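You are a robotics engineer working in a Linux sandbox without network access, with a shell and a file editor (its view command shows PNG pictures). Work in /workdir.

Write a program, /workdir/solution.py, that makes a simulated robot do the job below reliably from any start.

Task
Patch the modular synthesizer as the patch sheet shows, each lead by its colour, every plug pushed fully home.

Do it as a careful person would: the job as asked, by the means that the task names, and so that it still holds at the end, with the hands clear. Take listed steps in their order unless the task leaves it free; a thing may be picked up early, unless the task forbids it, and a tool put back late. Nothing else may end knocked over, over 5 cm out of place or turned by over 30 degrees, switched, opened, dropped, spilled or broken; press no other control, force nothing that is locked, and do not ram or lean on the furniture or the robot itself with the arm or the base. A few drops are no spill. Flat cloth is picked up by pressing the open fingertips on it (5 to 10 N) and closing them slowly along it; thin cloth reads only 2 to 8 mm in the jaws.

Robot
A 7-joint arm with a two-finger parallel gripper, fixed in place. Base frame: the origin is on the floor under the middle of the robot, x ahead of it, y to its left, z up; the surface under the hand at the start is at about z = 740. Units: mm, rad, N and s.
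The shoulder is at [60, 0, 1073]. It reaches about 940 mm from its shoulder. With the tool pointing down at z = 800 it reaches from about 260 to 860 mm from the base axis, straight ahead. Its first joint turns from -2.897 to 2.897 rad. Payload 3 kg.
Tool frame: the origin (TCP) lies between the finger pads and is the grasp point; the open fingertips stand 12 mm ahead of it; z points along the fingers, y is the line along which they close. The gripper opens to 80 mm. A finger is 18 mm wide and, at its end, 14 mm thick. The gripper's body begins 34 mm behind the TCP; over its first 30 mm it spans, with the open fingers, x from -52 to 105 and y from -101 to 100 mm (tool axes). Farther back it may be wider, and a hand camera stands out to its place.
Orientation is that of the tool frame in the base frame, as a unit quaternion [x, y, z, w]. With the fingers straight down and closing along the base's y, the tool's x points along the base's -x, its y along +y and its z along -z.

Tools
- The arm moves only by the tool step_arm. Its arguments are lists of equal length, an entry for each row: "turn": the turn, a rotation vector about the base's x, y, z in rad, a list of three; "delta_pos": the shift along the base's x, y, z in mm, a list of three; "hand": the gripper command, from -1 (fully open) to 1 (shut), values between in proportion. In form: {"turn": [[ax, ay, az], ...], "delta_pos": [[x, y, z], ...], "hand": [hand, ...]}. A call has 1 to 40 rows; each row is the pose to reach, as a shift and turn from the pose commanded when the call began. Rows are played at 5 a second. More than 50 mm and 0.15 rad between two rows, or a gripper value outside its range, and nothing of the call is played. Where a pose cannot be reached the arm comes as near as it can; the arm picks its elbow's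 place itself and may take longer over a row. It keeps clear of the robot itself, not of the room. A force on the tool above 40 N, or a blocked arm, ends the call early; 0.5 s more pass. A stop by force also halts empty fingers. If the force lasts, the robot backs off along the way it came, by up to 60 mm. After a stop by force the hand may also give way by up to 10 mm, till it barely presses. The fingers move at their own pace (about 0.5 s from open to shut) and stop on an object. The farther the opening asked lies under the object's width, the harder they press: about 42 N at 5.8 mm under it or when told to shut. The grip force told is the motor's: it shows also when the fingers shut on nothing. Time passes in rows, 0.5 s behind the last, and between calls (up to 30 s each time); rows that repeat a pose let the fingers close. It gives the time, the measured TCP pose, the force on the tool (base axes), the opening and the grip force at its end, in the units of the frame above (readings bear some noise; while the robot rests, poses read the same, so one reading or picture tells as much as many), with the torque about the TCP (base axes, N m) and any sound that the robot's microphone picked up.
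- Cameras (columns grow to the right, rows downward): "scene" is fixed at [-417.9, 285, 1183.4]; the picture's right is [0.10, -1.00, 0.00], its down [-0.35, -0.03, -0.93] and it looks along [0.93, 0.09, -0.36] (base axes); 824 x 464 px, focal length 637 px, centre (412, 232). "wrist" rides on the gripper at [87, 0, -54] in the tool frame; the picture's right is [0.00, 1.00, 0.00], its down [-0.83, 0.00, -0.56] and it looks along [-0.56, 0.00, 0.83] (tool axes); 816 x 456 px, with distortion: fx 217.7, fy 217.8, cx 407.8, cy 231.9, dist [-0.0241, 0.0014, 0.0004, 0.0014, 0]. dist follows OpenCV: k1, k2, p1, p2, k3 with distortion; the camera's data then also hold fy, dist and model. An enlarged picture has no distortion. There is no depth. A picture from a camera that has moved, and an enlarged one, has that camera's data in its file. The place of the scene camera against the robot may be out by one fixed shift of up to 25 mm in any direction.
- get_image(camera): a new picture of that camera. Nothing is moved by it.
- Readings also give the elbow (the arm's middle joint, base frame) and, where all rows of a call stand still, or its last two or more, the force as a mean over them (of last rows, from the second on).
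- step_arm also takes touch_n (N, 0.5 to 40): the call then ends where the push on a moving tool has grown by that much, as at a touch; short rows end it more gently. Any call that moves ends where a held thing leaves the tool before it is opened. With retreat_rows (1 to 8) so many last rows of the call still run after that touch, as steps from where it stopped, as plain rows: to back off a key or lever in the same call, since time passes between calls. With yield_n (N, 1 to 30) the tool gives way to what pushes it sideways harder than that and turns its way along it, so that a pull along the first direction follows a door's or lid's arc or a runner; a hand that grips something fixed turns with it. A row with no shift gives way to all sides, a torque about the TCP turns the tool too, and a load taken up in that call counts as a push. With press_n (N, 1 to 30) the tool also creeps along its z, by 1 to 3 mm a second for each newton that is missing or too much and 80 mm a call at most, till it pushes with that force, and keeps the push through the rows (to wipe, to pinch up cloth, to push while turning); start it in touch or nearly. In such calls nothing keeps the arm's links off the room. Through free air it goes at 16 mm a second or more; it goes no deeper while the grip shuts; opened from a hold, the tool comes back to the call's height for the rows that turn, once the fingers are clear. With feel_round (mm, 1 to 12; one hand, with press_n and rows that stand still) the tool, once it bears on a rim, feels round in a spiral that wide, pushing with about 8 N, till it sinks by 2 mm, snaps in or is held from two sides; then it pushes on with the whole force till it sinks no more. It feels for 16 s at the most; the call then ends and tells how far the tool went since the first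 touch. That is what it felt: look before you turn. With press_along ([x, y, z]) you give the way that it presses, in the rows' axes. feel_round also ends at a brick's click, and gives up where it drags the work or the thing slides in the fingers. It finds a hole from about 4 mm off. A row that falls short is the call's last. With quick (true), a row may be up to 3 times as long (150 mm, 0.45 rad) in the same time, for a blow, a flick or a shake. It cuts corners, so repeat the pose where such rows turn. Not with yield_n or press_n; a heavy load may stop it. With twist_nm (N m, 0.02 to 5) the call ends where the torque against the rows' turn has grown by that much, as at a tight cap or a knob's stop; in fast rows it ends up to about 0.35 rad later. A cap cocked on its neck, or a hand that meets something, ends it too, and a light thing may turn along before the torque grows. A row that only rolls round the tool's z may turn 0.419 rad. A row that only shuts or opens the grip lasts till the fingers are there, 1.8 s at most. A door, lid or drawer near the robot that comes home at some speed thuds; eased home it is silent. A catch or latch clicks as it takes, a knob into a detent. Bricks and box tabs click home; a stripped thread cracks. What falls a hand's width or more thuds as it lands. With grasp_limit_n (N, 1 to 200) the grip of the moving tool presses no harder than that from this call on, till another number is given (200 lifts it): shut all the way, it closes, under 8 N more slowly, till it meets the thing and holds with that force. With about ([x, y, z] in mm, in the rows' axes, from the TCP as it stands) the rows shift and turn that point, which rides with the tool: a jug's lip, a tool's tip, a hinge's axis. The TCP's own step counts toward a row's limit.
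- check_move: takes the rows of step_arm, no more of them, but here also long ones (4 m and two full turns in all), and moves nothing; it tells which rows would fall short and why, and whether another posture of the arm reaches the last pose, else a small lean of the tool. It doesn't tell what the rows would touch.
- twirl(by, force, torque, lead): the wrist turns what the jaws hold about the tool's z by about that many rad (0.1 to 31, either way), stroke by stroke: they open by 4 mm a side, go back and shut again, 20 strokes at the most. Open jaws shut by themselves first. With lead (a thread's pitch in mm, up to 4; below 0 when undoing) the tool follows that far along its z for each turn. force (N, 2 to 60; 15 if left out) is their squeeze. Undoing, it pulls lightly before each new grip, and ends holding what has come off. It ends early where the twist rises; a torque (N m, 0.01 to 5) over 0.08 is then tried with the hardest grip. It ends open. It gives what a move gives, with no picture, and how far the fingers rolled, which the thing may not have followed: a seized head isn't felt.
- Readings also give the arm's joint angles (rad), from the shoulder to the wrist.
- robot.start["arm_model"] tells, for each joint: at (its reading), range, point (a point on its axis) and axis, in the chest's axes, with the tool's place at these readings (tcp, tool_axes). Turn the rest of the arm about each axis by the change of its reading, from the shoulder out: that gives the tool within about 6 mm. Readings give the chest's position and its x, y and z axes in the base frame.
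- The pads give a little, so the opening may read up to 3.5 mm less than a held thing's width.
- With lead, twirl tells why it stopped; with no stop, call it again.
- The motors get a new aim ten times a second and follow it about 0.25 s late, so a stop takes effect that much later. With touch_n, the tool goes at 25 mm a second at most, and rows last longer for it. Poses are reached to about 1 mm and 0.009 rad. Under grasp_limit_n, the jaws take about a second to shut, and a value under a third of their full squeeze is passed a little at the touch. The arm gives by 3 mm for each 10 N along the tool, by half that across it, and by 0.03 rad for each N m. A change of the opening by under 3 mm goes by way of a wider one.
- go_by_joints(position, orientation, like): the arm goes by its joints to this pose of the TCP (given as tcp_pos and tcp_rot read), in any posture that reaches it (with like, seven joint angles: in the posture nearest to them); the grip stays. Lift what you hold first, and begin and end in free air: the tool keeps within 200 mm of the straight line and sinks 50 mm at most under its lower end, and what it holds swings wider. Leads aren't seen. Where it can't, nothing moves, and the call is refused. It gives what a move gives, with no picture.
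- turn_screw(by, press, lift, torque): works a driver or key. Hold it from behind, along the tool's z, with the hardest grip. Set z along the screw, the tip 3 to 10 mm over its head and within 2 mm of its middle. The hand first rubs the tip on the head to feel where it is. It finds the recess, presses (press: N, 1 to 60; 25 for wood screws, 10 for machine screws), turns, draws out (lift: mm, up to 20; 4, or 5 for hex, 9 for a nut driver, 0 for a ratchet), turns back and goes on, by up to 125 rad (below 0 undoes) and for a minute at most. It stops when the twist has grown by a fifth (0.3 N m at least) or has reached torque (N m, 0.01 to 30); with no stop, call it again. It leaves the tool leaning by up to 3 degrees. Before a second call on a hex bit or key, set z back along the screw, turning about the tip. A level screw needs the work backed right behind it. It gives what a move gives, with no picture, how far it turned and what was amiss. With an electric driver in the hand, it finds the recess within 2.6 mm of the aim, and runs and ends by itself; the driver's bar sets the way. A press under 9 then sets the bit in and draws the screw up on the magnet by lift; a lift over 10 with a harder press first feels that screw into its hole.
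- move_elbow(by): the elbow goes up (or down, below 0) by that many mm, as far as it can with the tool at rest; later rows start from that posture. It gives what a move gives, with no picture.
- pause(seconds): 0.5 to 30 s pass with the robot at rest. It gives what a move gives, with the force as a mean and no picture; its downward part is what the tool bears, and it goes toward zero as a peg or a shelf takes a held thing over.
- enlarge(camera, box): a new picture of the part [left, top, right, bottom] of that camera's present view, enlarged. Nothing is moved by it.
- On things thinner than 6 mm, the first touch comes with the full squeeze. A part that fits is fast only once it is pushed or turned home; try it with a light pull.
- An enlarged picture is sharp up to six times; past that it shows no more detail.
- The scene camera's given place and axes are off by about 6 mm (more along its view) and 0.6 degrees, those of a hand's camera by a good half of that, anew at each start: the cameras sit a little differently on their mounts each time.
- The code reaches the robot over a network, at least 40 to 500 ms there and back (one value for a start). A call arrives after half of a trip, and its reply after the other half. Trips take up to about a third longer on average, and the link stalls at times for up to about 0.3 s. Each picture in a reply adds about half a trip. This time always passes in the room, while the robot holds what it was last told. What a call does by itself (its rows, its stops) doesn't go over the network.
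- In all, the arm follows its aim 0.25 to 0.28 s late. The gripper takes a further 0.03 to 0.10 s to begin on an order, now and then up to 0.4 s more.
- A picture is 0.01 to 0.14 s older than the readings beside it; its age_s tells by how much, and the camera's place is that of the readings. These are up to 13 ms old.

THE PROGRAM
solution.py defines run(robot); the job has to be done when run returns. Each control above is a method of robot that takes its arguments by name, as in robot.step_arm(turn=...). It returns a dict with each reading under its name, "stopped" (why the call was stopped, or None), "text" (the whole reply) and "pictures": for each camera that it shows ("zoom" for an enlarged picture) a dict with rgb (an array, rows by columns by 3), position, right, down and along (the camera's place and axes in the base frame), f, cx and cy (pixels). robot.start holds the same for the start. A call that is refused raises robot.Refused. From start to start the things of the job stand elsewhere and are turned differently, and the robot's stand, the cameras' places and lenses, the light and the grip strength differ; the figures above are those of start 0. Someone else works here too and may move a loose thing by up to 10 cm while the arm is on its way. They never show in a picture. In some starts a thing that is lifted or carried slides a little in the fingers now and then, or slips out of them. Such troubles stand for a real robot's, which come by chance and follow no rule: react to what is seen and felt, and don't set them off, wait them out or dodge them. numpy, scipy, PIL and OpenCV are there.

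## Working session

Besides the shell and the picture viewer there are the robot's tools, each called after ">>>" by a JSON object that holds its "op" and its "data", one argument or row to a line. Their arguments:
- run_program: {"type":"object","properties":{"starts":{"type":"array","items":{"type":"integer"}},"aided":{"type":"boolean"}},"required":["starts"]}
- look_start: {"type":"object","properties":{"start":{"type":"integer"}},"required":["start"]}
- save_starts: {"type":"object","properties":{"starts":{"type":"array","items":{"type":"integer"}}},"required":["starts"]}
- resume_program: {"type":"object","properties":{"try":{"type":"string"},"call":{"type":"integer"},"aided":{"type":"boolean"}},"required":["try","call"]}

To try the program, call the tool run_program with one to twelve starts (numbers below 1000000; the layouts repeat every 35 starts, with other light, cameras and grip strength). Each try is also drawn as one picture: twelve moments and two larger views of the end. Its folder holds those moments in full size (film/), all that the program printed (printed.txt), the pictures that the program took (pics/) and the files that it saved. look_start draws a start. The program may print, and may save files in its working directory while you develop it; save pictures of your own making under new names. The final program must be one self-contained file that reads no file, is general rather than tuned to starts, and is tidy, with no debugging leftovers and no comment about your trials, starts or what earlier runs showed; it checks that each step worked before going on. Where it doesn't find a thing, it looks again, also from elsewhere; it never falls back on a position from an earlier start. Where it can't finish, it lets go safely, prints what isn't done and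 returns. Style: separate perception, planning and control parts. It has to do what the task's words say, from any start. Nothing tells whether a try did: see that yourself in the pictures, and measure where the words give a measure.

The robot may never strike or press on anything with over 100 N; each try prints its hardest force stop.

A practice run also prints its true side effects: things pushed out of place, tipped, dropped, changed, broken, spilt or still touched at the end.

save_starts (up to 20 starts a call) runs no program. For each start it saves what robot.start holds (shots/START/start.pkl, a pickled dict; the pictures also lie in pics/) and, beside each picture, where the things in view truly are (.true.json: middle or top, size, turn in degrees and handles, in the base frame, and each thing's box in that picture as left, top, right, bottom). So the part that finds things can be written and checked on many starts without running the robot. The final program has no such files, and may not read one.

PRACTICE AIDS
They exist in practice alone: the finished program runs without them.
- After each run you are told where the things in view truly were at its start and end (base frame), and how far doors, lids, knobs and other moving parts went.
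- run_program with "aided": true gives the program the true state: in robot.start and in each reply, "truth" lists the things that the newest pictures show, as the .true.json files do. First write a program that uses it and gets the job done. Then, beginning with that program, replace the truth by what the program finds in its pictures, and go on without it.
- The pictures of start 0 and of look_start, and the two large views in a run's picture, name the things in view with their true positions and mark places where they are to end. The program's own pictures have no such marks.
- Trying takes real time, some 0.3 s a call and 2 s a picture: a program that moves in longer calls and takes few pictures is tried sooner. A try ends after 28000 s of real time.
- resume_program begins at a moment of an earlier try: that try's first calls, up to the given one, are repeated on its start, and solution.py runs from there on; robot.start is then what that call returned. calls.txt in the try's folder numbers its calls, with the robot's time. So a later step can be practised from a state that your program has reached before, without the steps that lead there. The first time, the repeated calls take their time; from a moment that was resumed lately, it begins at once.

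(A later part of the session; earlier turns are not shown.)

```bash
cd /workdir; cat src/a_geom.py src/l_grasp.py
```

```text
"""Patches a modular synthesizer as its patch sheet shows.

Each plug is picked up from above, stood upright in a light grip by rolling its tip against the
synthesizer's case, and pushed into its jack under the eye of the hand camera.
Lengths are in mm, angles in rad and forces in N; places are in the robot's base frame.
"""
import contextlib
import itertools
from dataclasses import dataclass

import cv2
import numpy as np
from scipy import ndimage
from scipy.optimize import least_squares, minimize
from scipy.spatial import cKDTree
from scipy.spatial.transform import Rotation

# ======================================================================================
# The things and the hand
# ======================================================================================

UP = np.array([0.0, 0.0, 1.0])
TABLE_GUESS = 740.0
SHOULDER = np.array([60.0, 0.0, 1073.0])
ROLL_RANGE = (-2.0, 3.57)
FINGER_END = 12.0
CAMERA_PLACE = np.array([87.0, 0.0, -54.0])

# Lead colours: hue and its half range in degrees, and the least saturation.
COLOURS = {"blue": (221.0, 22.0, 0.38), "red": (2.0, 11.0, 0.42), "green": (128.0, 35.0, 0.27),
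           "orange": (25.0, 11.0, 0.55), "purple": (276.0, 26.0, 0.26)}

# Plug: distances from its tip, and radii.
PIN_LENGTH, PLUG_MIDDLE, BARREL_END, PLUG_LENGTH = 14.0, 27.0, 40.0, 50.0
PIN_RADIUS, BARREL_RADIUS, TAIL_RADII = 1.75, 5.45, (3.8, 2.6)
CREASES = ((BARREL_END, 3.8, 0.9), (PLUG_LENGTH, 2.0, 0.5))     # the dark joints at both ends of the tail: place, radius, width

# Synthesizer, in its own frame: x along the modules, y to the back, z up from the panel.
MODULES, ROWS = 5, 3
MODULE_PITCH = 66.04
MODULE_SHADES = (0.75, 0.3, 0.72, 0.66, 0.3)
PANEL_HALF_DEPTH = 64.25
ROW_PLACES = ((-17.0, 12.0), (17.0, -16.0), (-17.0, -44.0))
JACKS = np.array([[(m - 2) * MODULE_PITCH + x, y, 0.0] for m in range(MODULES) for x, y in ROW_PLACES])
CASE_HALF = np.array([179.0, 73.0])
CASE_FRONT, PANEL_HEIGHT, CASE_HEIGHT = 69.0, 52.0, 56.0
KNOB_STRIP = ([-160.0, 27.0, 0.0], [160.0, 43.0, 5.0])

# Patch sheet, in its own frame: x along its foot, y up its slope. Its diagram is the panel, enlarged.
SHEET_SIZE, SHEET_SLOPE, SHEET_STAND = (420.0, 306.0), np.radians(60.0), 200.0
SHEET_JACKS = 1.18 * JACKS + [0.0, 218.4, 0.0]
SHEET_BARS = np.array([[-170.0, 127.0 - 25.55 * line, 0.0] for line in range(5)])

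# Handling.
CRUISE = 150.0                              # the tool's height over the panel between places
LOOKING_OPENING, RELEASE_OPENING = 22.0, 20.0
GRIP_PLACES = (34.5, 28.0, 22.0)            # where the pads may pinch a plug, from its tip; the best first
DEEPEST_PINCH = 11.2                        # how near the fingers' end its axis may lie, as the tool's z
UPRIGHT_TIP = 41.0                          # how far the tip of a plug taken upright is ahead of the tool
HOME_GAP = 2.5                              # how far a barrel that is home may seem to stand off the panel
LIGHT_GRIP, HARD_GRIP = 6.0, 200.0
ROLL_START, ROLL_END = np.radians([12.0, 85.0])
SLACK_REACH = 270.0                         # how far apart a lead's ends can be without pulling
LEAD_LENGTH = 450.0                         # from tip to tip
HANGING_LENGTH = 350.0                      # from the hand that holds one plug upright down to the other's tip
EASY_GRASP = 1.5                            # the cost up to which a grasp is taken without looking for another

# ======================================================================================
# Geometry
# ======================================================================================


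def unit(v):
    v = np.asarray(v, float)
    return v / max(np.linalg.norm(v), 1e-9)


def level(v):
    """The horizontal direction of v."""
    return unit([v[0], v[1], 0.0])


def heading(angle):
    return np.array([np.cos(angle), np.sin(angle), 0.0])


def turn(vector):
    return Rotation.from_rotvec(vector).as_matrix()


def turn_between(start, end):
    return Rotation.from_matrix(end @ start.T).as_rotvec()


def angle_between(a, b):
    return float(np.arccos(np.clip(unit(a) @ unit(b), -1.0, 1.0)))


def axes(z, x):
    """The rotation whose z axis is z and whose x axis is as near to x as can be."""
    z = unit(z)
    x = unit(x - z * (x @ z))
    return np.column_stack([x, np.cross(z, x), z])


@dataclass
class Pose:
    p: np.ndarray
    R: np.ndarray

    def out(self, local):
        """Base coordinates of points given in this frame."""
        return np.asarray(local, float) @ self.R.T + self.p

    def into(self, points):
        """This frame's coordinates of points given in the base frame."""
        return (np.asarray(points, float) - self.p) @ self.R

    def shifted(self, by):
        return Pose(self.p + by, self.R)

    @staticmethod
    def placing(local, at, R):
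        """The pose with axes R that puts its point `local` at `at`."""
        return Pose(at - R @ np.asarray(local, float), R)


def wrist_roll(pose):
    """How far the tool is turned from having its camera towards the shoulder, within the wrist's range."""
    return lean_and_yaw(pose)[2] - np.pi - bearing(pose.p)


def bearing(point):
    return float(np.arctan2(point[1] - SHOULDER[1], point[0] - SHOULDER[0]))


def lean_and_yaw(pose):
    """A tool pose's lean from straight down (a level rotation vector) and its unwound yaw."""
    normal = np.cross(-UP, pose.R[:, 2])
    lean = unit(normal) * angle_between(-UP, pose.R[:, 2])
    x = turn(-lean) @ pose.R[:, 0]
    cut = bearing(pose.p) + sum(ROLL_RANGE) / 2
    return np.array([lean[0], lean[1], cut + (np.arctan2(x[1], x[0]) - cut) % (2 * np.pi)])



def interpolate(poses, step, spin):
    """Rows along straight lines through the poses, turning the way that the wrist allows."""
    rows = []
    for start, end in zip(poses, poses[1:]):
        first, last = lean_and_yaw(start), lean_and_yaw(end)
        shift, change = end.p - start.p, last - first
        count = int(max(1, np.ceil(np.linalg.norm(shift) / step), np.ceil(np.linalg.norm(change) / spin)))
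        for k in range(1, count + 1):
            *lean, yaw = first + change * k / count
            rows.append(Pose(start.p + shift * k / count, turn([*lean, 0.0]) @ axes(-UP, heading(yaw))))
    return rows


# ======================================================================================
# Planning: grasps, the roll against the case, and laying a lead out
# ======================================================================================


@dataclass
class Grasp:
    pose: Pose
    opening: float
    held: Plug                  # the plug in the tool frame, once the jaws are shut
    grounded: bool              # whether the fingertips go down to what the plug lies on
    cost: float


def grasp_shape(plug, floor, place, twist, roll, pitch):
    """The grasp of a lying plug at `place`, tip towards the camera, with the hand so turned from plumb and square."""
    R = axes(-UP, turn(UP * twist) @ level(plug.axis)) @ turn([roll, 0, 0]) @ turn([0, pitch, 0])
    opening = (22.0 if abs(roll) < 0.11 else 19.0) + 26 * abs(np.tan(twist))
    axis = unit((plug.axis @ R) * [1, 0, 1])
    ahead = 3.0 - 12 * np.clip(axis[2], 0, 0.3)
    lowest = -(fingertips(opening) @ R[2]).min()
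    deepest = (floor + lowest - plug.at(place)[2] + ahead * R[2, 0]) / -R[2, 2]
    depth = max(deepest, 6.5)
    behind = place - max(0.0, depth - 7.5) - 4 * abs(np.sin(twist))
    pinch = np.array([ahead, 0.0, depth])
    cost = (0.4 * max(0.0, depth - 8)) ** 2 + (twist / 0.6) ** 2 + (roll / 0.3) ** 2 + (pitch / 0.5) ** 2 + ((GRIP_PLACES[0] - place) / 8) ** 2
    return Grasp(Pose.placing(pinch, plug.at(behind), R), opening, Plug(pinch + behind * axis, axis), deepest > 4.5,
                 cost + 10 * max(0.0, -axis[2] - 0.1) + (np.inf if depth > DEEPEST_PINCH else 0.0))


def clutter_cost(grasp, clutter):
    """What it costs that other leads lie under the open fingers, or between them and the plug."""
    inner = grasp.opening / 2
    local = np.abs(grasp.pose.into(clutter.points)[:, :2])
    across = local[local[:, 0] < 10.5, 1]
    under = np.sum((across > inner - 1) & (across < inner + 15.5))
    swept = np.sum((across > BARREL_RADIUS + 1) & (across <= inner - 1))
    behind = np.linspace(0.0, PLUG_LENGTH, 26)
    radii = np.select([behind < PIN_LENGTH, behind <= BARREL_END], [PIN_RADIUS, BARREL_RADIUS], TAIL_RADII[0])
    free = min((np.min(box_distance(grasp.pose.into(plug.at(behind)), [-9, -inner - 14, -99], [9, inner + 14, 99]) - radii)
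                for plug in clutter.plugs), default=np.inf)
    return 3 * np.tanh(under / 40) + 3 * np.tanh(swept / 40) + 5 * np.clip((2.0 - free) / 3, 0, 1)


def plan_grasp(room, plug, clutter, failed):
    """The best grasp of a loose plug that leaves the hand room, or None. `failed` holds poses that did not work."""
    twists, rolls = (np.radians(sorted({*angles, *(-angle for angle in angles)})) for angles in ((0, 15, 30, 45), (0, 3, 5, 7, 9, 11)))
    floor, best = room.floor(plug.middle), None
    shapes = [grasp_shape(plug, floor, *shape) for shape in itertools.product(GRIP_PLACES, twists, rolls, np.radians([-10, 0, 12, 22]))]
    for grasp in sorted(shapes, key=lambda shape: shape.cost):
        limit = best.cost if best else np.inf
        if grasp.cost >= limit:
            break
        effort = strain(grasp.pose)
        grasp.cost += effort + clutter_cost(grasp, clutter)
        for pose in failed:
            away = np.linalg.norm(pose.p - grasp.pose.p)
            grasp.cost += (away < 20) * (1 + 2 * (away + 25 * turning(pose, grasp.pose) < 6))
        if effort > 1 or grasp.cost >= limit:
            continue
        points = grasp.pose.out(hand_points(grasp.opening))
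        points[:, 2] = np.maximum(points[:, 2], floor + 5)
        kept = room.distance(points).min()
        grasp.cost += 0.25 * max(0.0, 6 - kept)
        if kept >= 1.0 and grasp.cost < limit:
            best = grasp
    return best


def plan_laying(room, jack, clutter, failed):
    """Where to lay a plug down for an easy grasp, pointing away from the case and within its lead's reach of a jack."""
    places = [([side * x, y], [side, -0.8 * (y < -80)]) for side in (-1, 1) for x in (250, 275, 300) for y in (-90, -60, -30, 0)]
    places += [([x, -135], [0, -1]) for x in range(-160, 161, 40)]
    points, options = hand_points(LOOKING_OPENING), []
    for place, way in places:
        middle, axis = room.panel.out([*place, BARREL_RADIUS - PANEL_HEIGHT]), room.panel.R @ unit([*way, 0])
        grasps = [Pose(middle + UP * 7, axes(-UP, turn(UP * twist) @ axis)) for twist in (-0.35, 0.0, 0.35)]
        away = np.linalg.norm(place - JACKS[jack, :2])
        cost = np.mean(40 - room.clearance(grasps, points)) / 10 + 3 * strain(grasps[1]) + abs(away - 180) / 80 + 5 * (away > 250)
        cost += 3 * np.tanh(np.exp(-np.sum((clutter - middle) ** 2, axis=1) / 35 ** 2).sum() / 15)
        cost += sum(np.linalg.norm(pose.p - middle) < 50 for pose in failed)
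        options.append((cost, Plug(middle + PLUG_MIDDLE * axis, axis)))
    return min(options, key=lambda option: option[0])[1]


def dip_of(held):
    """How far a held plug points from the tool's x towards its z."""
    return float(np.arctan2(held.axis[2], held.axis[0]))


def pinch_of(held):
    """The middle of the part of a held plug's barrel that lies between the pads, as a distance from its tip."""
    behind = np.linspace(PIN_LENGTH, BARREL_END, 53)
    gaps = box_distance(held.at(behind) * [1, 0, 1], [-9, -1, -10], [9, 1, FINGER_END])
    return float(behind[gaps <= max(gaps.min(), 0.0)].mean())


def roll_path(held, contact, inward):
    """Poses that stand a held plug upright about its tip, which rests at `contact` on a wall that it faces."""
    dip, reach = dip_of(held), pinch_of(held) + 1.0
    pinch, tilt = held.at(reach), np.clip(ROLL_START - dip, 0.0, 0.55)
    square = axes(-UP, inward)
    poses = []
    for share in np.linspace(0, 1, 16):
        angle = dip + tilt + share * (ROLL_END - dip - tilt)
        radius = reach - 2.5 * min(1.0, 1.75 * share)
        place = contact + radius * (UP * np.sin(angle) - inward * np.cos(angle))
        poses.append(Pose.placing(pinch, place, square @ turn([0, -tilt * (1 - share), 0])))
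    return poses


def plan_roll(room, held, start, jack, anchor, tried):
    """The best place on the case to stand a held plug upright, with the lead's other end at `anchor`.

    Gives the contact and the way into the wall, both in the panel's frame.
    """
    walls = [([side * CASE_HALF[0], y, -6.0], [-side, 0.0, 0.0]) for side in (-1, 1) for y in (-45, -58, -30, -15, 0, 20)]
    walls += [([x, -CASE_FRONT, -6.0], [0.0, 1.0, 0.0]) for x in range(-140, 141, 35)]
    points, options = hand_points(12.0), []
    for index, (contact, inward) in enumerate(walls):
        way = room.panel.R @ inward
        path = roll_path(held, room.panel.out(contact), way)
        poses = [path[0].shifted(-12 * way), *path[::3]]
        cost = 0.5 * max(0.0, 8 - room.clearance(poses, points).min()) + 10 * (strain(path[0]) > 1) + strain(path[0])
        cost += (np.linalg.norm(path[0].p - start.p) + 2 * np.linalg.norm(contact - JACKS[jack])) / 500 + 0.15 * turning(start, path[0])
        cost += 0.02 * (index % 6) + 1.5 * (inward[1] > 0) + sum(np.linalg.norm(contact - other) < 25 for other in tried)
        if anchor is not None:
            cost += max(0.0, np.linalg.norm(path[0].p - anchor) - SLACK_REACH) / 15
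        options.append((cost, np.array(contact, float), np.array(inward)))
    return min(options, key=lambda option: option[0])[1:]


def plan_insertion(room, held, jack, start, tried=(), run_up=0.0):
    """The tool's pose that has a held plug home in a jack, with room for the fingers to open and to come from ahead."""
    points, options = hand_points(RELEASE_OPENING), []
    home = room.panel.out(JACKS[jack] - UP * PIN_LENGTH)
    for yaw in yaw_of(room.panel) + np.radians(np.arange(0, 360, 15)):
        pose = Pose.placing(held.tip, home, plumb(held, heading(yaw)))
        kept = room.clearance([pose.shifted(heading(yaw) * ahead) for ahead in {0.0, run_up / 2, run_up}], points, jack).min()
        cost = max(0.0, 10 - kept) + 10 * (strain(pose) > 1) + strain(pose) + turning(start, pose)
        options.append((cost + 2 * sum(turning(other, pose) < 0.6 for other in tried), pose))
    return min(options, key=lambda option: option[0])[1]


def plan_peck(misses):
    """Where a hole most likely is, given where the tip met the panel instead.

    All are offsets from its supposed mouth, with x towards the camera and z up. A tip that meets
    the panel late is nearer to the camera than it seemed, by about as much.
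    """
    spots = lattice(np.arange(-5.0, 5.1, 0.25), np.arange(-3.0, 3.1, 0.25), (0.0,))
    late = np.clip(-max(miss[2] for miss in misses) - 0.3, -2.0, 3.0) if misses else 0.0
    odds = (1 + ((spots[:, 0] + late) / 2.0) ** 2 + (spots[:, 1] / 1.3) ** 2) ** -2
    for miss in misses:
        odds *= 1 - 0.9 * np.exp(-(np.linalg.norm((spots - miss)[:, :2], axis=1) / 1.3) ** 3)
    nearness = np.exp(-np.sum((spots[:, None] - spots) ** 2, axis=-1) / 1.2 ** 2)
    return spots[np.argmax(nearness @ odds)]


def plumb(held, facing):
    """The tool's axes, with its x towards `facing`, that point a held plug straight down."""
    return axes(-UP, facing) @ axes(held.axis, np.array([1.0, 0.0, 0.0])).T
```

```bash
cd /workdir; cat src/q_job.py | head -300
```

```text
# ======================================================================================
# Control: looking around
# ======================================================================================


class Scout:
    """Takes the hand about the table, and keeps what its camera has found there."""

    def __init__(self, robot):
        self.arm = Arm(robot)
        self.camera = Camera(self.arm)
        self.room = self.gains = None
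        self.patch = {}                     # colour: its two jacks
        self.sightings = {}                 # colour: where its loose plugs were last seen, and their axes
        self.overview = []                  # the newest wide pictures of the table

    def travel(self, target, opening=None, anchor=None):
        """Goes to a pose by way of free air."""
        points = hand_points(max(self.arm.gap, opening or 0.0))
        self.arm.go(*route(self.room, self.arm.aim, target, points, anchor), step=35.0, settle=1, opening=opening)

    def in_front(self, x, y=-70.0, z=200.0):
        """The pose at this place of the panel's frame from which the camera looks towards the back."""
        return Pose(self.room.panel.out([x, y, z]), axes(-UP, -self.room.panel.R[:, 1]))

    # ---- the survey ------------------------------------------------------------------

    def survey(self):
        """Finds the synthesizer, calibrates the hand camera on it, reads the sheet and maps the obstacles."""
        panel = self.seek_panel()
        for height in (0.0, 35.0, 70.0):
            top, sides, close_ups = self.look_around(panel, height)
            panel, mount, miss = calibrate(close_ups, panel)
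            if miss < 0.2:
                break
        else:
            raise Setback("the synthesizer's jacks cannot be made out")
        self.camera.mount = mount
        for view in [top, *close_ups, *itertools.chain(*sides)]:
            view.set_mount(mount)
        self.gains = white_gains(close_ups[0], panel)
        self.room = Room(panel, self.study_sheet(panel))
        self.room.add_surfaces(np.vstack([surface_points(first, others) for first, *others in sides]))
        self.overview = [top] + [views[0] for views in sides]
        for colour in self.patch:
            self.note_sightings(colour)

    def seek_panel(self):
        """The panel's rough pose, from the first pictures or, failing that, from further ones."""
        start = self.arm.aim
        around = np.r_[start.p[:2], TABLE_GUESS + PANEL_HEIGHT]
        pictures = self.arm.robot.start["pictures"]
        views = itertools.chain((View(pictures[name]) for name in ("wrist", "scene")), self.sweep(start))
        for view in views:
            score, panel = find_panel(view, around, 600.0)
            if score > 0.7:
                self.arm.go(Pose(panel.out([0, -70, 210]), axes(-UP, -panel.R[:, 1])), settle=1, opening=80.0)
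                score, panel = find_panel(self.camera.picture(), np.r_[panel.p[:2], around[2]], 150.0)
                if score > 0.7:
                    return flat_pose(*panel.p[:2], around[2], yaw_of(panel))
        raise Setback("no synthesizer is to be seen")

    def sweep(self, start):
        for swing in (0.0, 0.6, -0.6):
            R = turn(UP * swing)
            self.arm.go(Pose(R @ start.p + UP * 80, R @ start.R), settle=1)
            yield self.camera.picture()

    def look_around(self, panel, height):
        """Pictures of the panel and of the table to both its sides: (from the top, sides, close-ups)."""
        across, back = panel.R[:, 0], panel.R[:, 1]
        self.arm.go(Pose(panel.out([0, -70, 180 + height]), axes(-UP, -back)), settle=1)
        top, sides, close_ups = self.camera.picture(), [], [self.camera.close_up(panel.out(JACKS), 20)]
        for side in (1, -1):
            R = axes(-UP + 0.22 * side * across, -side * across)
            sides.append([])
            for y, z in ((-10, 170), (-55, 170), (-10, 215)):
                self.arm.go(Pose(panel.out([side * (120 - height / 2), y, z + height]), R), settle=1)
                if not sides[-1]:
                    close_ups.append(self.camera.close_up(panel.out(JACKS[side * JACKS[:, 0] > 40]), 30))
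                sides[-1].append(self.camera.picture())
        return top, sides, close_ups

    def study_sheet(self, panel):
        """Reads the patch, from as many places as it takes, and gives the sheet's pose."""
        back = panel.R[:, 1]
        corners = panel.out([[x, y, z] for x in (-270, 270) for y, z in ((110, -PANEL_HEIGHT), (280, 190))])
        for x, y, z in ((0, -70, 270), (-70, -90, 300), (70, -90, 300), (0, -130, 330)):
            self.arm.go(Pose(panel.out([x, y, z]), axes(-UP + 0.65 * back, -back)), settle=1)
            view = self.camera.close_up(corners)
            foot = find_sheet(view, self.gains, panel)
            self.patch = read_sheet(view, self.gains, foot) or {}
            if self.patch:
                return foot
        raise Setback("the patch sheet cannot be read")

    # ---- keeping track of the synthesizer --------------------------------------------

    def follow_panel(self, view, reach=5.0):
        """Brings the panel's pose up to date from a picture; tells whether that showed it where it was."""
        panel = track_panel(view, self.room.panel, reach)
        self.room.panel = panel or self.room.panel
        return panel is not None

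    def look_at_jacks(self, place, count):
        """A close picture of the jacks nearest to a place of the panel's frame."""
        near = JACKS[np.argsort(np.linalg.norm(JACKS - place, axis=1))[:count]]
        return self.camera.close_up(self.room.panel.out(near[:, None] + lattice((-14, 14), (-14, 14), (0,))))

    def overlook(self, anchor=None):
        """Goes up over the synthesizer, and finds it anew if it was moved."""
        room = self.room
        self.travel(self.in_front(np.clip(room.panel.into(self.arm.aim.p)[0], -90, 90)), anchor=anchor)
        if self.follow_panel(self.look_at_jacks(np.zeros(3), len(JACKS))):
            return
        score, rough = find_panel(self.camera.picture(), room.panel.p, 160.0)
        if score > 0.45:
            room.panel = flat_pose(*rough.p[:2], room.panel.p[2], yaw_of(rough))
        view = self.look_at_jacks(np.zeros(3), len(JACKS))
        if not (self.follow_panel(view, 12.0) and self.follow_panel(view)):
            raise Setback("the synthesizer is not where it was")

    # ---- finding leads ---------------------------------------------------------------

    def shade(self, view, *colours):
        """A view's map of these leads' colours, without the marks on the sheet."""
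        shade = np.max([colour_map(view.rgb, self.gains, colour) for colour in colours], axis=0)
        for low, high in (((-200, 10), (-140, 140)), ((-195, 150), (195, 260))):
            points = sheet_face(self.room.sheet).out(lattice(*np.linspace(low, high, 6).T, (0,)))
            pixels = view.project(points)[view.pose.into(points)[:, 2] > 30]
            if len(pixels) > 2:
                cv2.fillConvexPoly(shade, cv2.convexHull(pixels.astype(np.int32)), 0.0)
        return shade

    def jacks_done(self, colour):
        return [jack for jack in self.patch[colour] if jack in self.room.plugged]

    def anchor(self, colour):
        """Where a lead's cable leaves the plug that is in already, or None."""
        return next((self.room.panel.out(JACKS[jack] + UP * (PLUG_LENGTH - PIN_LENGTH)) for jack in self.jacks_done(colour)), None)

    def loose_seeds(self, colour, views, shades, around, reach, heights):
        """Points where a loose plug of this lead may have its middle."""
        seeds, anchor = colour_seeds(views, shades, self.room.table, around, reach, heights), self.anchor(colour)
        if anchor is not None:
            seeds = seeds[np.linalg.norm(seeds - anchor, axis=1) < LEAD_LENGTH - PLUG_LENGTH]
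        return seeds[self.room.distance(seeds) > 0] if len(seeds) else seeds

    def note_sightings(self, colour):
        """Keeps the places where the wide pictures hint at loose plugs of a colour."""
        shades = [self.shade(view, colour) for view in self.overview]
        seeds = self.loose_seeds(colour, self.overview, shades, self.room.panel.p, 540.0, (5.5, 20.0, 57.5))
        self.sightings[colour] = []
        while len(seeds) and len(self.sightings[colour]) < 3:
            near = np.linalg.norm(seeds - seeds[0], axis=1) < 75
            self.sightings[colour].append((seeds[near].mean(0), None))
            seeds = seeds[~near]

    def take_overview(self):
        places = sorted((-150, 0, 150), key=lambda x: x * np.sign(-self.room.panel.into(self.arm.aim.p)[0] or 1))
        self.overview = []
        for x in places:
            self.travel(self.in_front(x), LOOKING_OPENING)
            self.overview.append(self.camera.picture())

    def places_to_look(self, colour, jack, thorough):
        """Where a lead's loose plugs were seen, then where fresh pictures hint at them, then all round the case."""
        mouth = self.room.panel.out(JACKS[jack])
        yield from sorted(self.sightings[colour][:2], key=lambda place: np.linalg.norm(place[0] - mouth))
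        self.take_overview()
        self.note_sightings(colour)
        yield from list(self.sightings[colour])
        if thorough:
            ring = np.array([[-240, 100], [-240, -60], [-90, -120], [90, -120], [240, -60], [240, 100], [-90, 70], [90, 70]])
            for x, y in sorted(ring, key=lambda place: np.linalg.norm(place - JACKS[jack, :2])):
                yield self.room.panel.out([x, y, BARREL_RADIUS - PANEL_HEIGHT]), None

    def look_for_plugs(self, colour, target, axis):
        """The loose plugs of a lead near a place, measured in two close pictures, and those pictures."""
        room, views = self.room, []
        for pose in viewpoints(room, target, self.arm.aim, room.outward(target) if axis is None else axis):
            self.travel(pose, LOOKING_OPENING)
            views.append(self.camera.close_up(target + lattice((-105, 105), (-105, 105), (0,)) @ pose.R.T))
        shades = [self.shade(view, colour) for view in views]
        heights = (5.5, 10.0, 15.0, 21.0, 28.0, 35.0, 43.0, 50.0, 57.5, 64.0)
        seeds = self.loose_seeds(colour, views, shades, target, 190.0, heights)[:1200]
        plugs = [measure_loose(views, shades, plug, room.floor(plug.middle)) for plug in spot_plugs(views, shades, seeds, room.floor)]
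        plugs = [plug for plug in plugs if plug.support > 0.42 and room.distance(plug.at(np.linspace(16, 40, 7))).min() > 0]
        return sorted(plugs, key=lambda plug: -plug.support), views

    def clutter(self, plug, views):
        """What lies about a loose plug in its pictures."""
        shades, floor = [without(view, self.shade(view, *COLOURS), plug) for view in views], self.room.floor(plug.middle)
        seeds = colour_seeds(views, shades, floor, plug.middle, 65.0, (5.5, 10.0))[:400]
        others = [measure_loose(views, shades, other, floor) for other in spot_plugs(views, shades, seeds, self.room.floor)]
        return Clutter(lead_points(views, shades, floor, plug.middle, 55.0, (2.0, 6.0, 11.0, 17.0), 1.5),
                       [other for other in others if other.support > 0.3])

    # ---- checking the patch ----------------------------------------------------------

    def inspect(self):
        """The plugged jacks that are not in order, with how far the barrel stands off the panel; None where the jack is empty."""
        room, gaps, empty = self.room, {jack: [] for jack in self.room.plugged}, set()
        places = ((-90, -110, 0.0), (90, -110, 0.0), (0, -110, 0.0), (-190, -70, -0.8), (190, -70, 0.8), (-90, -40, -1.3), (90, -40, 1.3))
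        for x, y, swing in places:
            if all(seen and min(seen) <= HOME_GAP for seen in gaps.values()):
                break
            pose = self.in_front(x, y, 165.0)
            self.travel(Pose(pose.p, turn(UP * swing) @ pose.R), LOOKING_OPENING)
            view = self.look_at_jacks(np.array([x, 0.0, 0.0]), len(JACKS))
            self.follow_panel(view)
            empty.update(jack_pixels(view, room.panel, 2.0)[0].tolist())
            shades = {colour: colour_map(view.rgb, self.gains, colour) for colour in self.patch}
            for jack, seen in gaps.items():
                gap = seated_gap(view, shades[room.plugged[jack]], room.panel.out(JACKS[jack]))
                seen.extend([] if gap is None else [gap])
        return {jack: min(seen, default=None) for jack, seen in gaps.items() if (min(seen) > HOME_GAP if seen else jack in empty)}


# ======================================================================================
# Control: the job
# ======================================================================================


class Patcher(Scout):
    """Handles the leads."""

    def __init__(self, robot):
        super().__init__(robot)
        self.held = None                    # the plug between the jaws, in the tool frame
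        self.failed = []                    # poses of grasps that did not work

    # ---- picking up ------------------------------------------------------------------

    def find_grasp(self, colour, jack, thorough):
        """The best grasp of a loose plug of a lead, that plug and its pictures; None if there is none."""
        loose, seen, options = 2 - len(self.jacks_done(colour)), [], []

        def known(point, within):
            return any(np.linalg.norm(plug.middle - point) < within for plug in seen)

        for target, axis in self.places_to_look(colour, jack, thorough):
            if known(target, 50.0):
                continue
            plugs, views = self.look_for_plugs(colour, target, axis)
            for plug in [plug for plug in plugs if not known(plug.middle, 8.0)][:loose]:
                seen.append(plug)
                grasp = plan_grasp(self.room, plug, self.clutter(plug, views), self.failed)
                options.extend([(grasp, plug, views)] if grasp else [])
            if len(seen) >= loose or any(grasp.cost < EASY_GRASP for grasp, _, _ in options):
                break
        self.sightings[colour] = [(plug.middle, plug.axis) for plug in seen]
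        return min(options, key=lambda option: option[0].cost, default=None)

    def pick_up(self, colour, grasp, plug, views):
        """Checks a loose plug once more from just above it, and picks it up."""
        clutter = self.clutter(plug, views)
        for _ in range(2):
            self.travel(grasp.pose.shifted(UP * 30), grasp.opening)
            view = self.camera.close_up(plug.at(np.array([-10.0, 60.0])), 25)
            shades = [self.shade(each, colour) for each in views + [view]]
            plug = measure_loose(views + [view], shades, plug, self.room.floor(plug.middle))
            if plug_likeness(view, shades[-1], plug.middle[None], plug.axis[None])[0] < 0.4:
                raise Setback(f"the {colour} plug is not as it was seen")
            grasp = plan_grasp(self.room, plug, clutter, self.failed) or grasp
            if turning(self.arm.aim, grasp.pose) < 0.2:
                break
        self.failed.append(grasp.pose)
        self.close_on(grasp)
        self.failed.pop()
        self.sightings[colour] = []

    def close_on(self, grasp):
        """Lowers the open fingers round a plug, shuts them and lifts it."""
        arm = self.arm
        arm.go(grasp.pose.shifted(UP * 30), grasp.pose.shifted(UP * 18), step=15.0, opening=grasp.opening)
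        touched = arm.move(grasp.pose.shifted(-UP * 3 * grasp.grounded), step=3.0, touch_n=2.5, settle=1)
        held = Plug(grasp.held.tip - (arm.pose.p[2] - grasp.pose.p[2]) * grasp.pose.R[2], grasp.held.axis)
        if touched and held.at(pinch_of(grasp.held))[2] > DEEPEST_PINCH + 0.5:
            arm.shift(UP * 30, step=15.0)
            raise Setback("something is under the hand")
        arm.set_grip(0.0, grasp_limit_n=LIGHT_GRIP)
        self.held = held
        if self.holds_plug():
            arm.shift(UP * 25, step=10.0, grasp_limit_n=HARD_GRIP)
        if not self.holds_plug():
            self.let_go()
            raise Setback("the jaws did not get hold of the plug")

    def holds_plug(self):
        return self.held is not None and 8.0 < self.arm.gap < 12.0

    def look_at_held(self, colour, among_leads=False):
        """Measures the plug between the jaws. Among leads, a picture that shows much less of it than the last is passed over."""
        if not self.holds_plug():
            raise Setback(f"the {colour} plug has slipped from the jaws")
        around = self.held.at(np.array([-6.0, 58.0]))[:, None] + lattice((-9, 9), (-12, 12), (0,))
        view = self.camera.close_up(self.arm.pose.out(around))
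```

```bash
cd /workdir; cat src/q_job.py | tail -n +301; cat src/p_arm.py src/p_eye.py
```

```text
        held = measure_held(view, colour_map(view.rgb, self.gains, colour), self.camera.tool_of(view), self.held)
        if held and (not among_leads or held.support > 0.8 * self.held.support):
            self.held = held
        elif not among_leads:
            raise Setback(f"no {colour} plug shows between the jaws")

    # ---- standing a plug upright -----------------------------------------------------

    def upright(self):
        return abs(dip_of(self.held) - np.pi / 2) < 0.3

    def stand_upright(self, colour, jack, tried):
        """Rolls the held plug about its tip against the case till it points along the fingers."""
        arm, room, anchor = self.arm, self.room, self.anchor(colour)
        contact, inward = plan_roll(room, self.held, arm.aim, jack, anchor, tried)
        tried.append(contact)

        def above():
            return Pose(room.panel.out(contact - 35 * inward + UP * 120), axes(-UP, room.panel.R @ inward))

        self.travel(above(), anchor=anchor)
        if not self.follow_panel(self.look_at_jacks(contact, 4)):
            self.overlook(anchor)
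            self.travel(above(), anchor=anchor)
        self.look_at_held(colour)
        if self.upright():
            return
        way = room.panel.R @ inward
        path = roll_path(self.held, room.panel.out(contact), way)
        arm.go(path[0].shifted(UP * 40 - 10 * way), step=25.0)
        arm.set_grip(0.0, grasp_limit_n=LIGHT_GRIP)
        lead_in = interpolate([arm.aim, path[0].shifted(UP * 5 - 8 * way), path[0]], 5.0, 0.1)
        stopped = arm.play(lead_in + path[1:] + path[-1:], touch_n=12.0)
        if stopped:
            arm.shift(UP * 25 - 10 * way, grasp_limit_n=HARD_GRIP)
            raise Setback("the plug did not roll")
        self.held = Plug(room.panel.out(contact - 1.5 * inward - 2 * UP), way * np.cos(ROLL_END) - UP * np.sin(ROLL_END)).within(path[-1])
        arm.shift(-8 * way, grasp_limit_n=HARD_GRIP, settle=1)

    # ---- plugging in -----------------------------------------------------------------

    def depth_in(self):
        """How far the held plug's tip is under the panel's face."""
        return self.room.panel.p[2] - self.arm.pose.out(self.held.tip)[2]

    def line_up(self, colour, jack):
        """Looks at the held plug and its jack, and gives the pose that has the tip at the jack's mouth."""
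        view = self.look_at_jacks(JACKS[jack], 4)
        if not self.follow_panel(view):
            was = self.room.panel.into(self.arm.aim.p), self.room.panel.R.T @ self.arm.aim.R
            self.overlook(self.anchor(colour))
            self.travel(Pose(self.room.panel.out(was[0]), self.room.panel.R @ was[1]), anchor=self.anchor(colour))
            view = self.look_at_jacks(JACKS[jack], 4)
            self.follow_panel(view)
        self.look_at_held(colour, among_leads=True)
        if not self.upright():
            raise Setback("the plug is not upright in the jaws")
        tool = self.camera.tool_of(view)
        mouth = self.room.panel.out(JACKS[jack]) + self.arm.pose.p - tool.p
        return Pose.placing(self.held.tip, mouth, plumb(self.held, level(tool.R[:, 0])))

    def plug_in(self, colour, jack, tried):
        """Brings the upright plug over its jack, finds the hole, pushes the plug home and lets go."""
        arm, anchor = self.arm, self.anchor(colour)
        home = plan_insertion(self.room, self.held, jack, arm.aim, tried)
        tried.append(home)
        self.travel(Pose(np.r_[home.p[:2], self.room.panel.p[2] + CRUISE], home.R), anchor=anchor)
        self.look_at_held(colour)
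        if not self.upright():
            raise Setback("the plug is not upright in the jaws")
        above = self.room.panel.out(JACKS[jack] + UP * 14)
        arm.go(Pose.placing(self.held.tip, above, plumb(self.held, level(home.R[:, 0]))), step=25.0, settle=1)
        for attempt in range(3):
            mouth = self.line_up(colour, jack)
            if attempt:
                self.sweep_round(mouth, 7.0 + 4 * attempt)
            if self.find_hole(mouth) and self.press_home():
                self.room.plugged[jack] = colour
                return self.let_go()
            arm.shift(UP * (self.depth_in() + 14), step=5.0, settle=1)
        raise Setback("the plug does not go into its jack")

    def sweep_round(self, mouth, radius):
        """Leads the held plug's tip round a jack, just over the panel, to push off any cable that lies across it."""
        arm = self.arm
        ring = [radius * heading(angle) for angle in yaw_of(mouth) + np.linspace(0, 2.5 * np.pi, 16)]
        arm.go(mouth.shifted(ring[0] + UP * 6), step=10.0)
        arm.move(mouth.shifted(ring[0] - UP * 3), step=1.5, touch_n=2.5)
        low = UP * (arm.pose.p[2] + 1.5 - mouth.p[2])
        arm.move(*(mouth.shifted(offset + low) for offset in ring[:1] + ring), step=10.0, touch_n=6.0)

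    def find_hole(self, mouth):
        """Tries the held plug at and about a jack's supposed mouth; tells whether its pin went in."""
        arm, misses = self.arm, []
        frame = Pose(mouth.out(self.held.tip), axes(UP, mouth.R[:, 0]))
        arm.snapped = False
        for _ in range(5):
            aim = mouth.shifted(frame.R @ plan_peck(misses))
            arm.go(Pose(np.r_[arm.aim.p[:2], max(arm.aim.p[2], aim.p[2] + 4)], arm.aim.R), aim.shifted(UP * 4), step=10.0, settle=2)
            drift = (arm.pose.out(self.held.tip) - aim.out(self.held.tip)) * [1, 1, 0]
            aim = aim.shifted(-0.6 * drift * (1.0 < np.linalg.norm(drift) < 4.0))
            arm.move(aim.shifted(UP * 2), aim.shifted(-UP * 13), step=3.0, touch_n=12.0)
            if self.depth_in() > 4.5:
                return True
            misses.append(frame.into(arm.pose.out(self.held.tip)))
        return False

    def press_home(self):
        """Pushes the held plug on and tells whether it snapped home. Where it sticks, a lighter grip lets it straighten."""
        arm = self.arm
        for force in (20.0, 28.0):
            arm.move(arm.aim.shifted(-UP * (PIN_LENGTH + 13 - self.depth_in())), step=2.0, touch_n=force - np.clip(arm.force[2], 0, 10))
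            if arm.snapped:
                arm.go(Pose(arm.pose.p - UP * 2.5, arm.aim.R))
                return True
            if force == 20.0:
                arm.set_grip(0.0, grasp_limit_n=LIGHT_GRIP)
                arm.set_grip(0.0, grasp_limit_n=HARD_GRIP)
        return False

    def release(self):
        self.arm.set_grip(RELEASE_OPENING)
        self.held = None

    def let_go(self):
        """Opens the fingers and draws them up and off the cable."""
        self.release()
        ahead, here = level(self.arm.aim.R[:, 0]), self.arm.aim
        self.arm.go(here.shifted(UP * 25 + ahead * 4), here.shifted(UP * 70 + ahead * 30), step=15.0)

    def unplug(self, jack, gap=0.0):
        """Takes hold of the plug that stands in a jack, its barrel so far off the panel, and pulls it out."""
        arm, room, held, tried = self.arm, self.room, Plug(UP * UPRIGHT_TIP, UP), []
        for _ in range(3):
            tried.append(plan_insertion(room, held, jack, arm.aim, tried, 22.0))
            ahead = tried[-1].R[:, 0]
            self.travel(tried[-1].shifted(UP * (gap + 55) + ahead * 22), RELEASE_OPENING)
            view = self.look_at_jacks(JACKS[jack], 4)
            self.follow_panel(view)
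            place = room.panel.out(JACKS[jack] + UP * (gap + UPRIGHT_TIP - PIN_LENGTH)) + arm.pose.p - self.camera.tool_of(view).p
            pose = Pose(place, tried[-1].R)
            if not arm.move(pose.shifted(UP * 4 + ahead * 22), pose, step=5.0, touch_n=6.0, settle=1):
                arm.set_grip(0.0, grasp_limit_n=HARD_GRIP)
                self.held = held
                if self.holds_plug() and not arm.move(pose.shifted(UP * 25), step=4.0, touch_n=25.0) and self.holds_plug():
                    del room.plugged[jack]
                    return
            self.let_go()
        raise Setback("a plug cannot be pulled from its jack")

    # ---- laying a lead out afresh ----------------------------------------------------

    def free_place(self, colour, jack):
        """A place for a plug of this lead, clear of the other leads."""
        shades = [self.shade(view, *(COLOURS.keys() - {colour})) for view in self.overview]
        clutter = lead_points(self.overview, shades, self.room.table, self.room.panel.p, 380.0, (3.0,), 3.0)
        return plan_laying(self.room, jack, clutter, self.failed)

    def lay_out(self, colour, jack):
        """Pulls a lead's plug out of its jack, lifts the whole lead and lays its other plug where it is easy to get at."""
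        arm, room = self.arm, self.room
        self.take_overview()
        place = self.free_place(colour, jack)
        self.unplug(jack)
        R = axes(-UP, -place.axis)
        arm.go(arm.aim.shifted(UP * 100), Pose(arm.aim.p + UP * 130, R), step=30.0)
        hanging = place.tip + UP * HANGING_LENGTH
        arm.go(Pose(np.r_[arm.aim.p[:2], hanging[2] + 90], R), step=5.0, touch_n=8.0)
        arm.go(Pose(hanging + UP * 60, R), step=20.0, settle=5)
        mouth = room.panel.out(JACKS[jack])
        arm.go(Pose(hanging, R), Pose(hanging - 50 * place.axis - UP * 50, R), Pose(mouth + UP * CRUISE, R), step=12.0)
        self.sightings[colour] = [(place.middle, place.axis)]

    def put_down(self, colour):
        """Lays the held plug on a free part of the table."""
        arm = self.arm
        place = self.free_place(colour, (self.jacks_done(colour) or self.patch[colour])[0])
        R = axes(-UP, place.axis) @ turn([0, 0.6 * self.upright(), 0])
        pose = Pose.placing(self.held.middle, place.middle, R)
        self.travel(pose.shifted(UP * 50), anchor=self.anchor(colour))
        arm.move(pose, step=5.0, touch_n=3.0)
        self.let_go()
        self.sightings[colour] = [(place.middle, place.axis)]

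    # ---- the whole job ---------------------------------------------------------------

    def connect(self, colour, setbacks):
        """Puts a plug of a lead into its jack, the jack nearer to an end of the case first."""
        done = self.jacks_done(colour)
        jack = max((jack for jack in self.patch[colour] if jack not in done), key=lambda jack: abs(JACKS[jack, 0]))
        found = self.find_grasp(colour, jack, thorough=not done)
        if done and (found is None or found[0].cost > EASY_GRASP + 1 + setbacks):
            jack = done[0]
            self.lay_out(colour, jack)
        elif found:
            self.pick_up(colour, *found)
        else:
            raise Setback(f"no {colour} plug is to be got at")
        self.install(colour, jack)

    def install(self, colour, jack):
        """Gets the held plug into a jack."""
        rolls, insertions = [], []
        for last in (False, False, False, True):
            try:
                if not self.upright():
                    self.stand_upright(colour, jack, rolls)
                return self.plug_in(colour, jack, insertions)
            except Setback:
                if last or not self.holds_plug():
                    raise

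    def recover(self, colour):
        """Empties the hand and looks for the synthesizer again."""
        if self.held and self.arm.gap > 2.0:
            with contextlib.suppress(Setback):
                self.put_down(colour)
        with contextlib.suppress(Setback):
            self.release()
            self.overlook()

    @contextlib.contextmanager
    def recovering(self, colour):
        """Turns a setback with a lead into a fresh start with an empty hand."""
        try:
            yield
        except Setback as setback:
            print(f"{colour} lead: {setback}")
            self.recover(colour)

    def patch_lead(self, colour):
        for attempt in range(8):
            if len(self.jacks_done(colour)) < 2:
                with self.recovering(colour):
                    self.connect(colour, attempt)

    def mend(self, faults):
        """Sets anew the plugs that stand proud, and strikes off those that have come out."""
        for jack, gap in faults.items():
            colour = self.room.plugged[jack]
            if gap is None:
                del self.room.plugged[jack]
                continue
            with self.recovering(colour):
                self.unplug(jack, gap)
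                self.install(colour, jack)

    def work(self):
        """Does the job, and gives the colours of the leads that are not in order."""
        self.survey()
        faults = {}
        for _ in range(4):
            self.mend(faults)
            for colour in self.patch:
                self.patch_lead(colour)
            faults = self.inspect()
            undone = [colour for colour, jacks in self.patch.items() if len(self.jacks_done(colour)) < 2 or faults.keys() & jacks]
            if not undone:
                break
        return undone

    def withdraw(self):
        """Takes the open hand up and clear of the work."""
        with contextlib.suppress(Setback):
            if self.room:
                self.travel(self.in_front(0.0, -110.0, 270.0), RELEASE_OPENING)


def run(robot):
    patcher = Patcher(robot)
    try:
        undone = patcher.work()
        print(f"Not done: these leads are not fully plugged in: {', '.join(undone)}." if undone else "The patch is done.")
    except Setback as setback:
        print(f"Not done: {setback}.")
    patcher.withdraw()

# ======================================================================================
# Control: the arm and its cameras
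# ======================================================================================


class Setback(Exception):
    """A step did not work; the job goes on from a fresh look."""


class Arm:
    """Moves the tool to poses of the base frame and keeps the newest readings."""

    def __init__(self, robot):
        self.robot = robot
        self.snapped = False                # whether a plug was heard to snap home since this was last cleared
        self.note(robot.start)
        self.aim = self.pose
        self.opening = 0.0 if self.reading["finger_force"] > 3 else self.gap

    def note(self, reading):
        self.reading = reading
        self.pose = Pose(np.array(reading["tcp_pos"], float), Rotation.from_quat(reading["tcp_rot"]).as_matrix())
        self.gap = reading["finger_gap"]
        self.force = np.array(reading["contact_force"], float)
        self.snapped |= "snap" in str(reading.get("heard"))

    def rows(self, poses):
        return dict(turn=[turn_between(self.aim.R, pose.R).tolist() for pose in poses],
                    delta_pos=[(pose.p - self.aim.p).tolist() for pose in poses],
                    hand=[float(np.clip(1 - self.opening / 40, -1, 1))] * len(poses))

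    def play(self, poses, **options):
        """Plays poses as rows. Gives None if all were played, else why the robot stopped."""
        for first in range(0, len(poses), 40):
            part = poses[first:first + 40]
            before = self.aim
            try:
                self.note(self.robot.step_arm(**self.rows(part), **options))
            except self.robot.Refused as refusal:
                raise Setback(f"a move was refused: {refusal}") from None
            if self.reading["stopped"]:
                self.aim = nearest_on_path([before] + part, self.pose)
                return self.reading["stopped"]
            if "out of reach" in self.reading["text"]:
                self.aim = self.pose
                return "a pose is out of reach"
            self.aim = part[-1]
        return None

    def move(self, *targets, step=45.0, spin=0.14, settle=0, opening=None, **options):
        """Goes through the targets along straight lines, in rows of at most `step` and `spin`."""
        if opening is not None:
            self.opening = opening
        poses = interpolate([self.aim, *targets], step, spin)
        return self.play(poses + poses[-1:] * settle, **options)

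    def go(self, *targets, **options):
        """A move that has to be played to its end."""
        stopped = self.move(*targets, **options)
        if stopped:
            raise Setback(f"the arm was stopped: {stopped}")

    def shift(self, by, **options):
        self.go(self.aim.shifted(by), **options)

    def set_grip(self, opening, **options):
        self.opening = opening
        self.play([self.aim], **options)


def nearest_on_path(path, pose):
    """Where a stopped call leaves the commanded pose: on its path if the tool is near that."""
    fine = [path[0]] + interpolate(path, 0.5, 0.004)
    misses = [np.linalg.norm(p.p - pose.p) + 100 * np.linalg.norm(p.R - pose.R) for p in fine]
    return fine[int(np.argmin(misses))] if min(misses) < 4 else pose


class Camera:
    """The hand camera."""

    def __init__(self, arm):
        self.arm = arm
        self.mount = np.zeros(6)
        self.lens = View(arm.robot.start["pictures"]["wrist"])
        self.in_tool = Pose(arm.pose.into(self.lens.stated.p), arm.pose.R.T @ self.lens.stated.R)

    def picture(self):
        return View(self.arm.robot.get_image(camera="wrist")["pictures"]["wrist"], self.mount)

    def close_up(self, points, margin=8):
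        """An enlarged picture that holds these points."""
        self.lens.stated = Pose(self.arm.pose.out(self.in_tool.p), self.arm.pose.R @ self.in_tool.R)
        self.lens.set_mount(self.mount)
        pixels = np.clip(self.lens.project(np.reshape(points, (-1, 3))), 0, self.lens.size)
        low, high = pixels.min(0) - margin, pixels.max(0) + margin
        size = self.lens.size * np.clip(np.max((high - low) / self.lens.size), 1 / 6, 1.0)
        corner = np.clip((low + high - size) / 2, 0, self.lens.size - size)
        box = [int(edge) for edge in (*corner, *(corner + size))]
        return View(self.arm.robot.enlarge(camera="wrist", box=box)["pictures"]["zoom"], self.mount)

    def tool_of(self, view):
        """The tool's pose when a picture was taken, as the camera's own place gives it."""
        return Pose.placing(self.in_tool.p, view.stated.p, view.stated.R @ self.in_tool.R.T)
```

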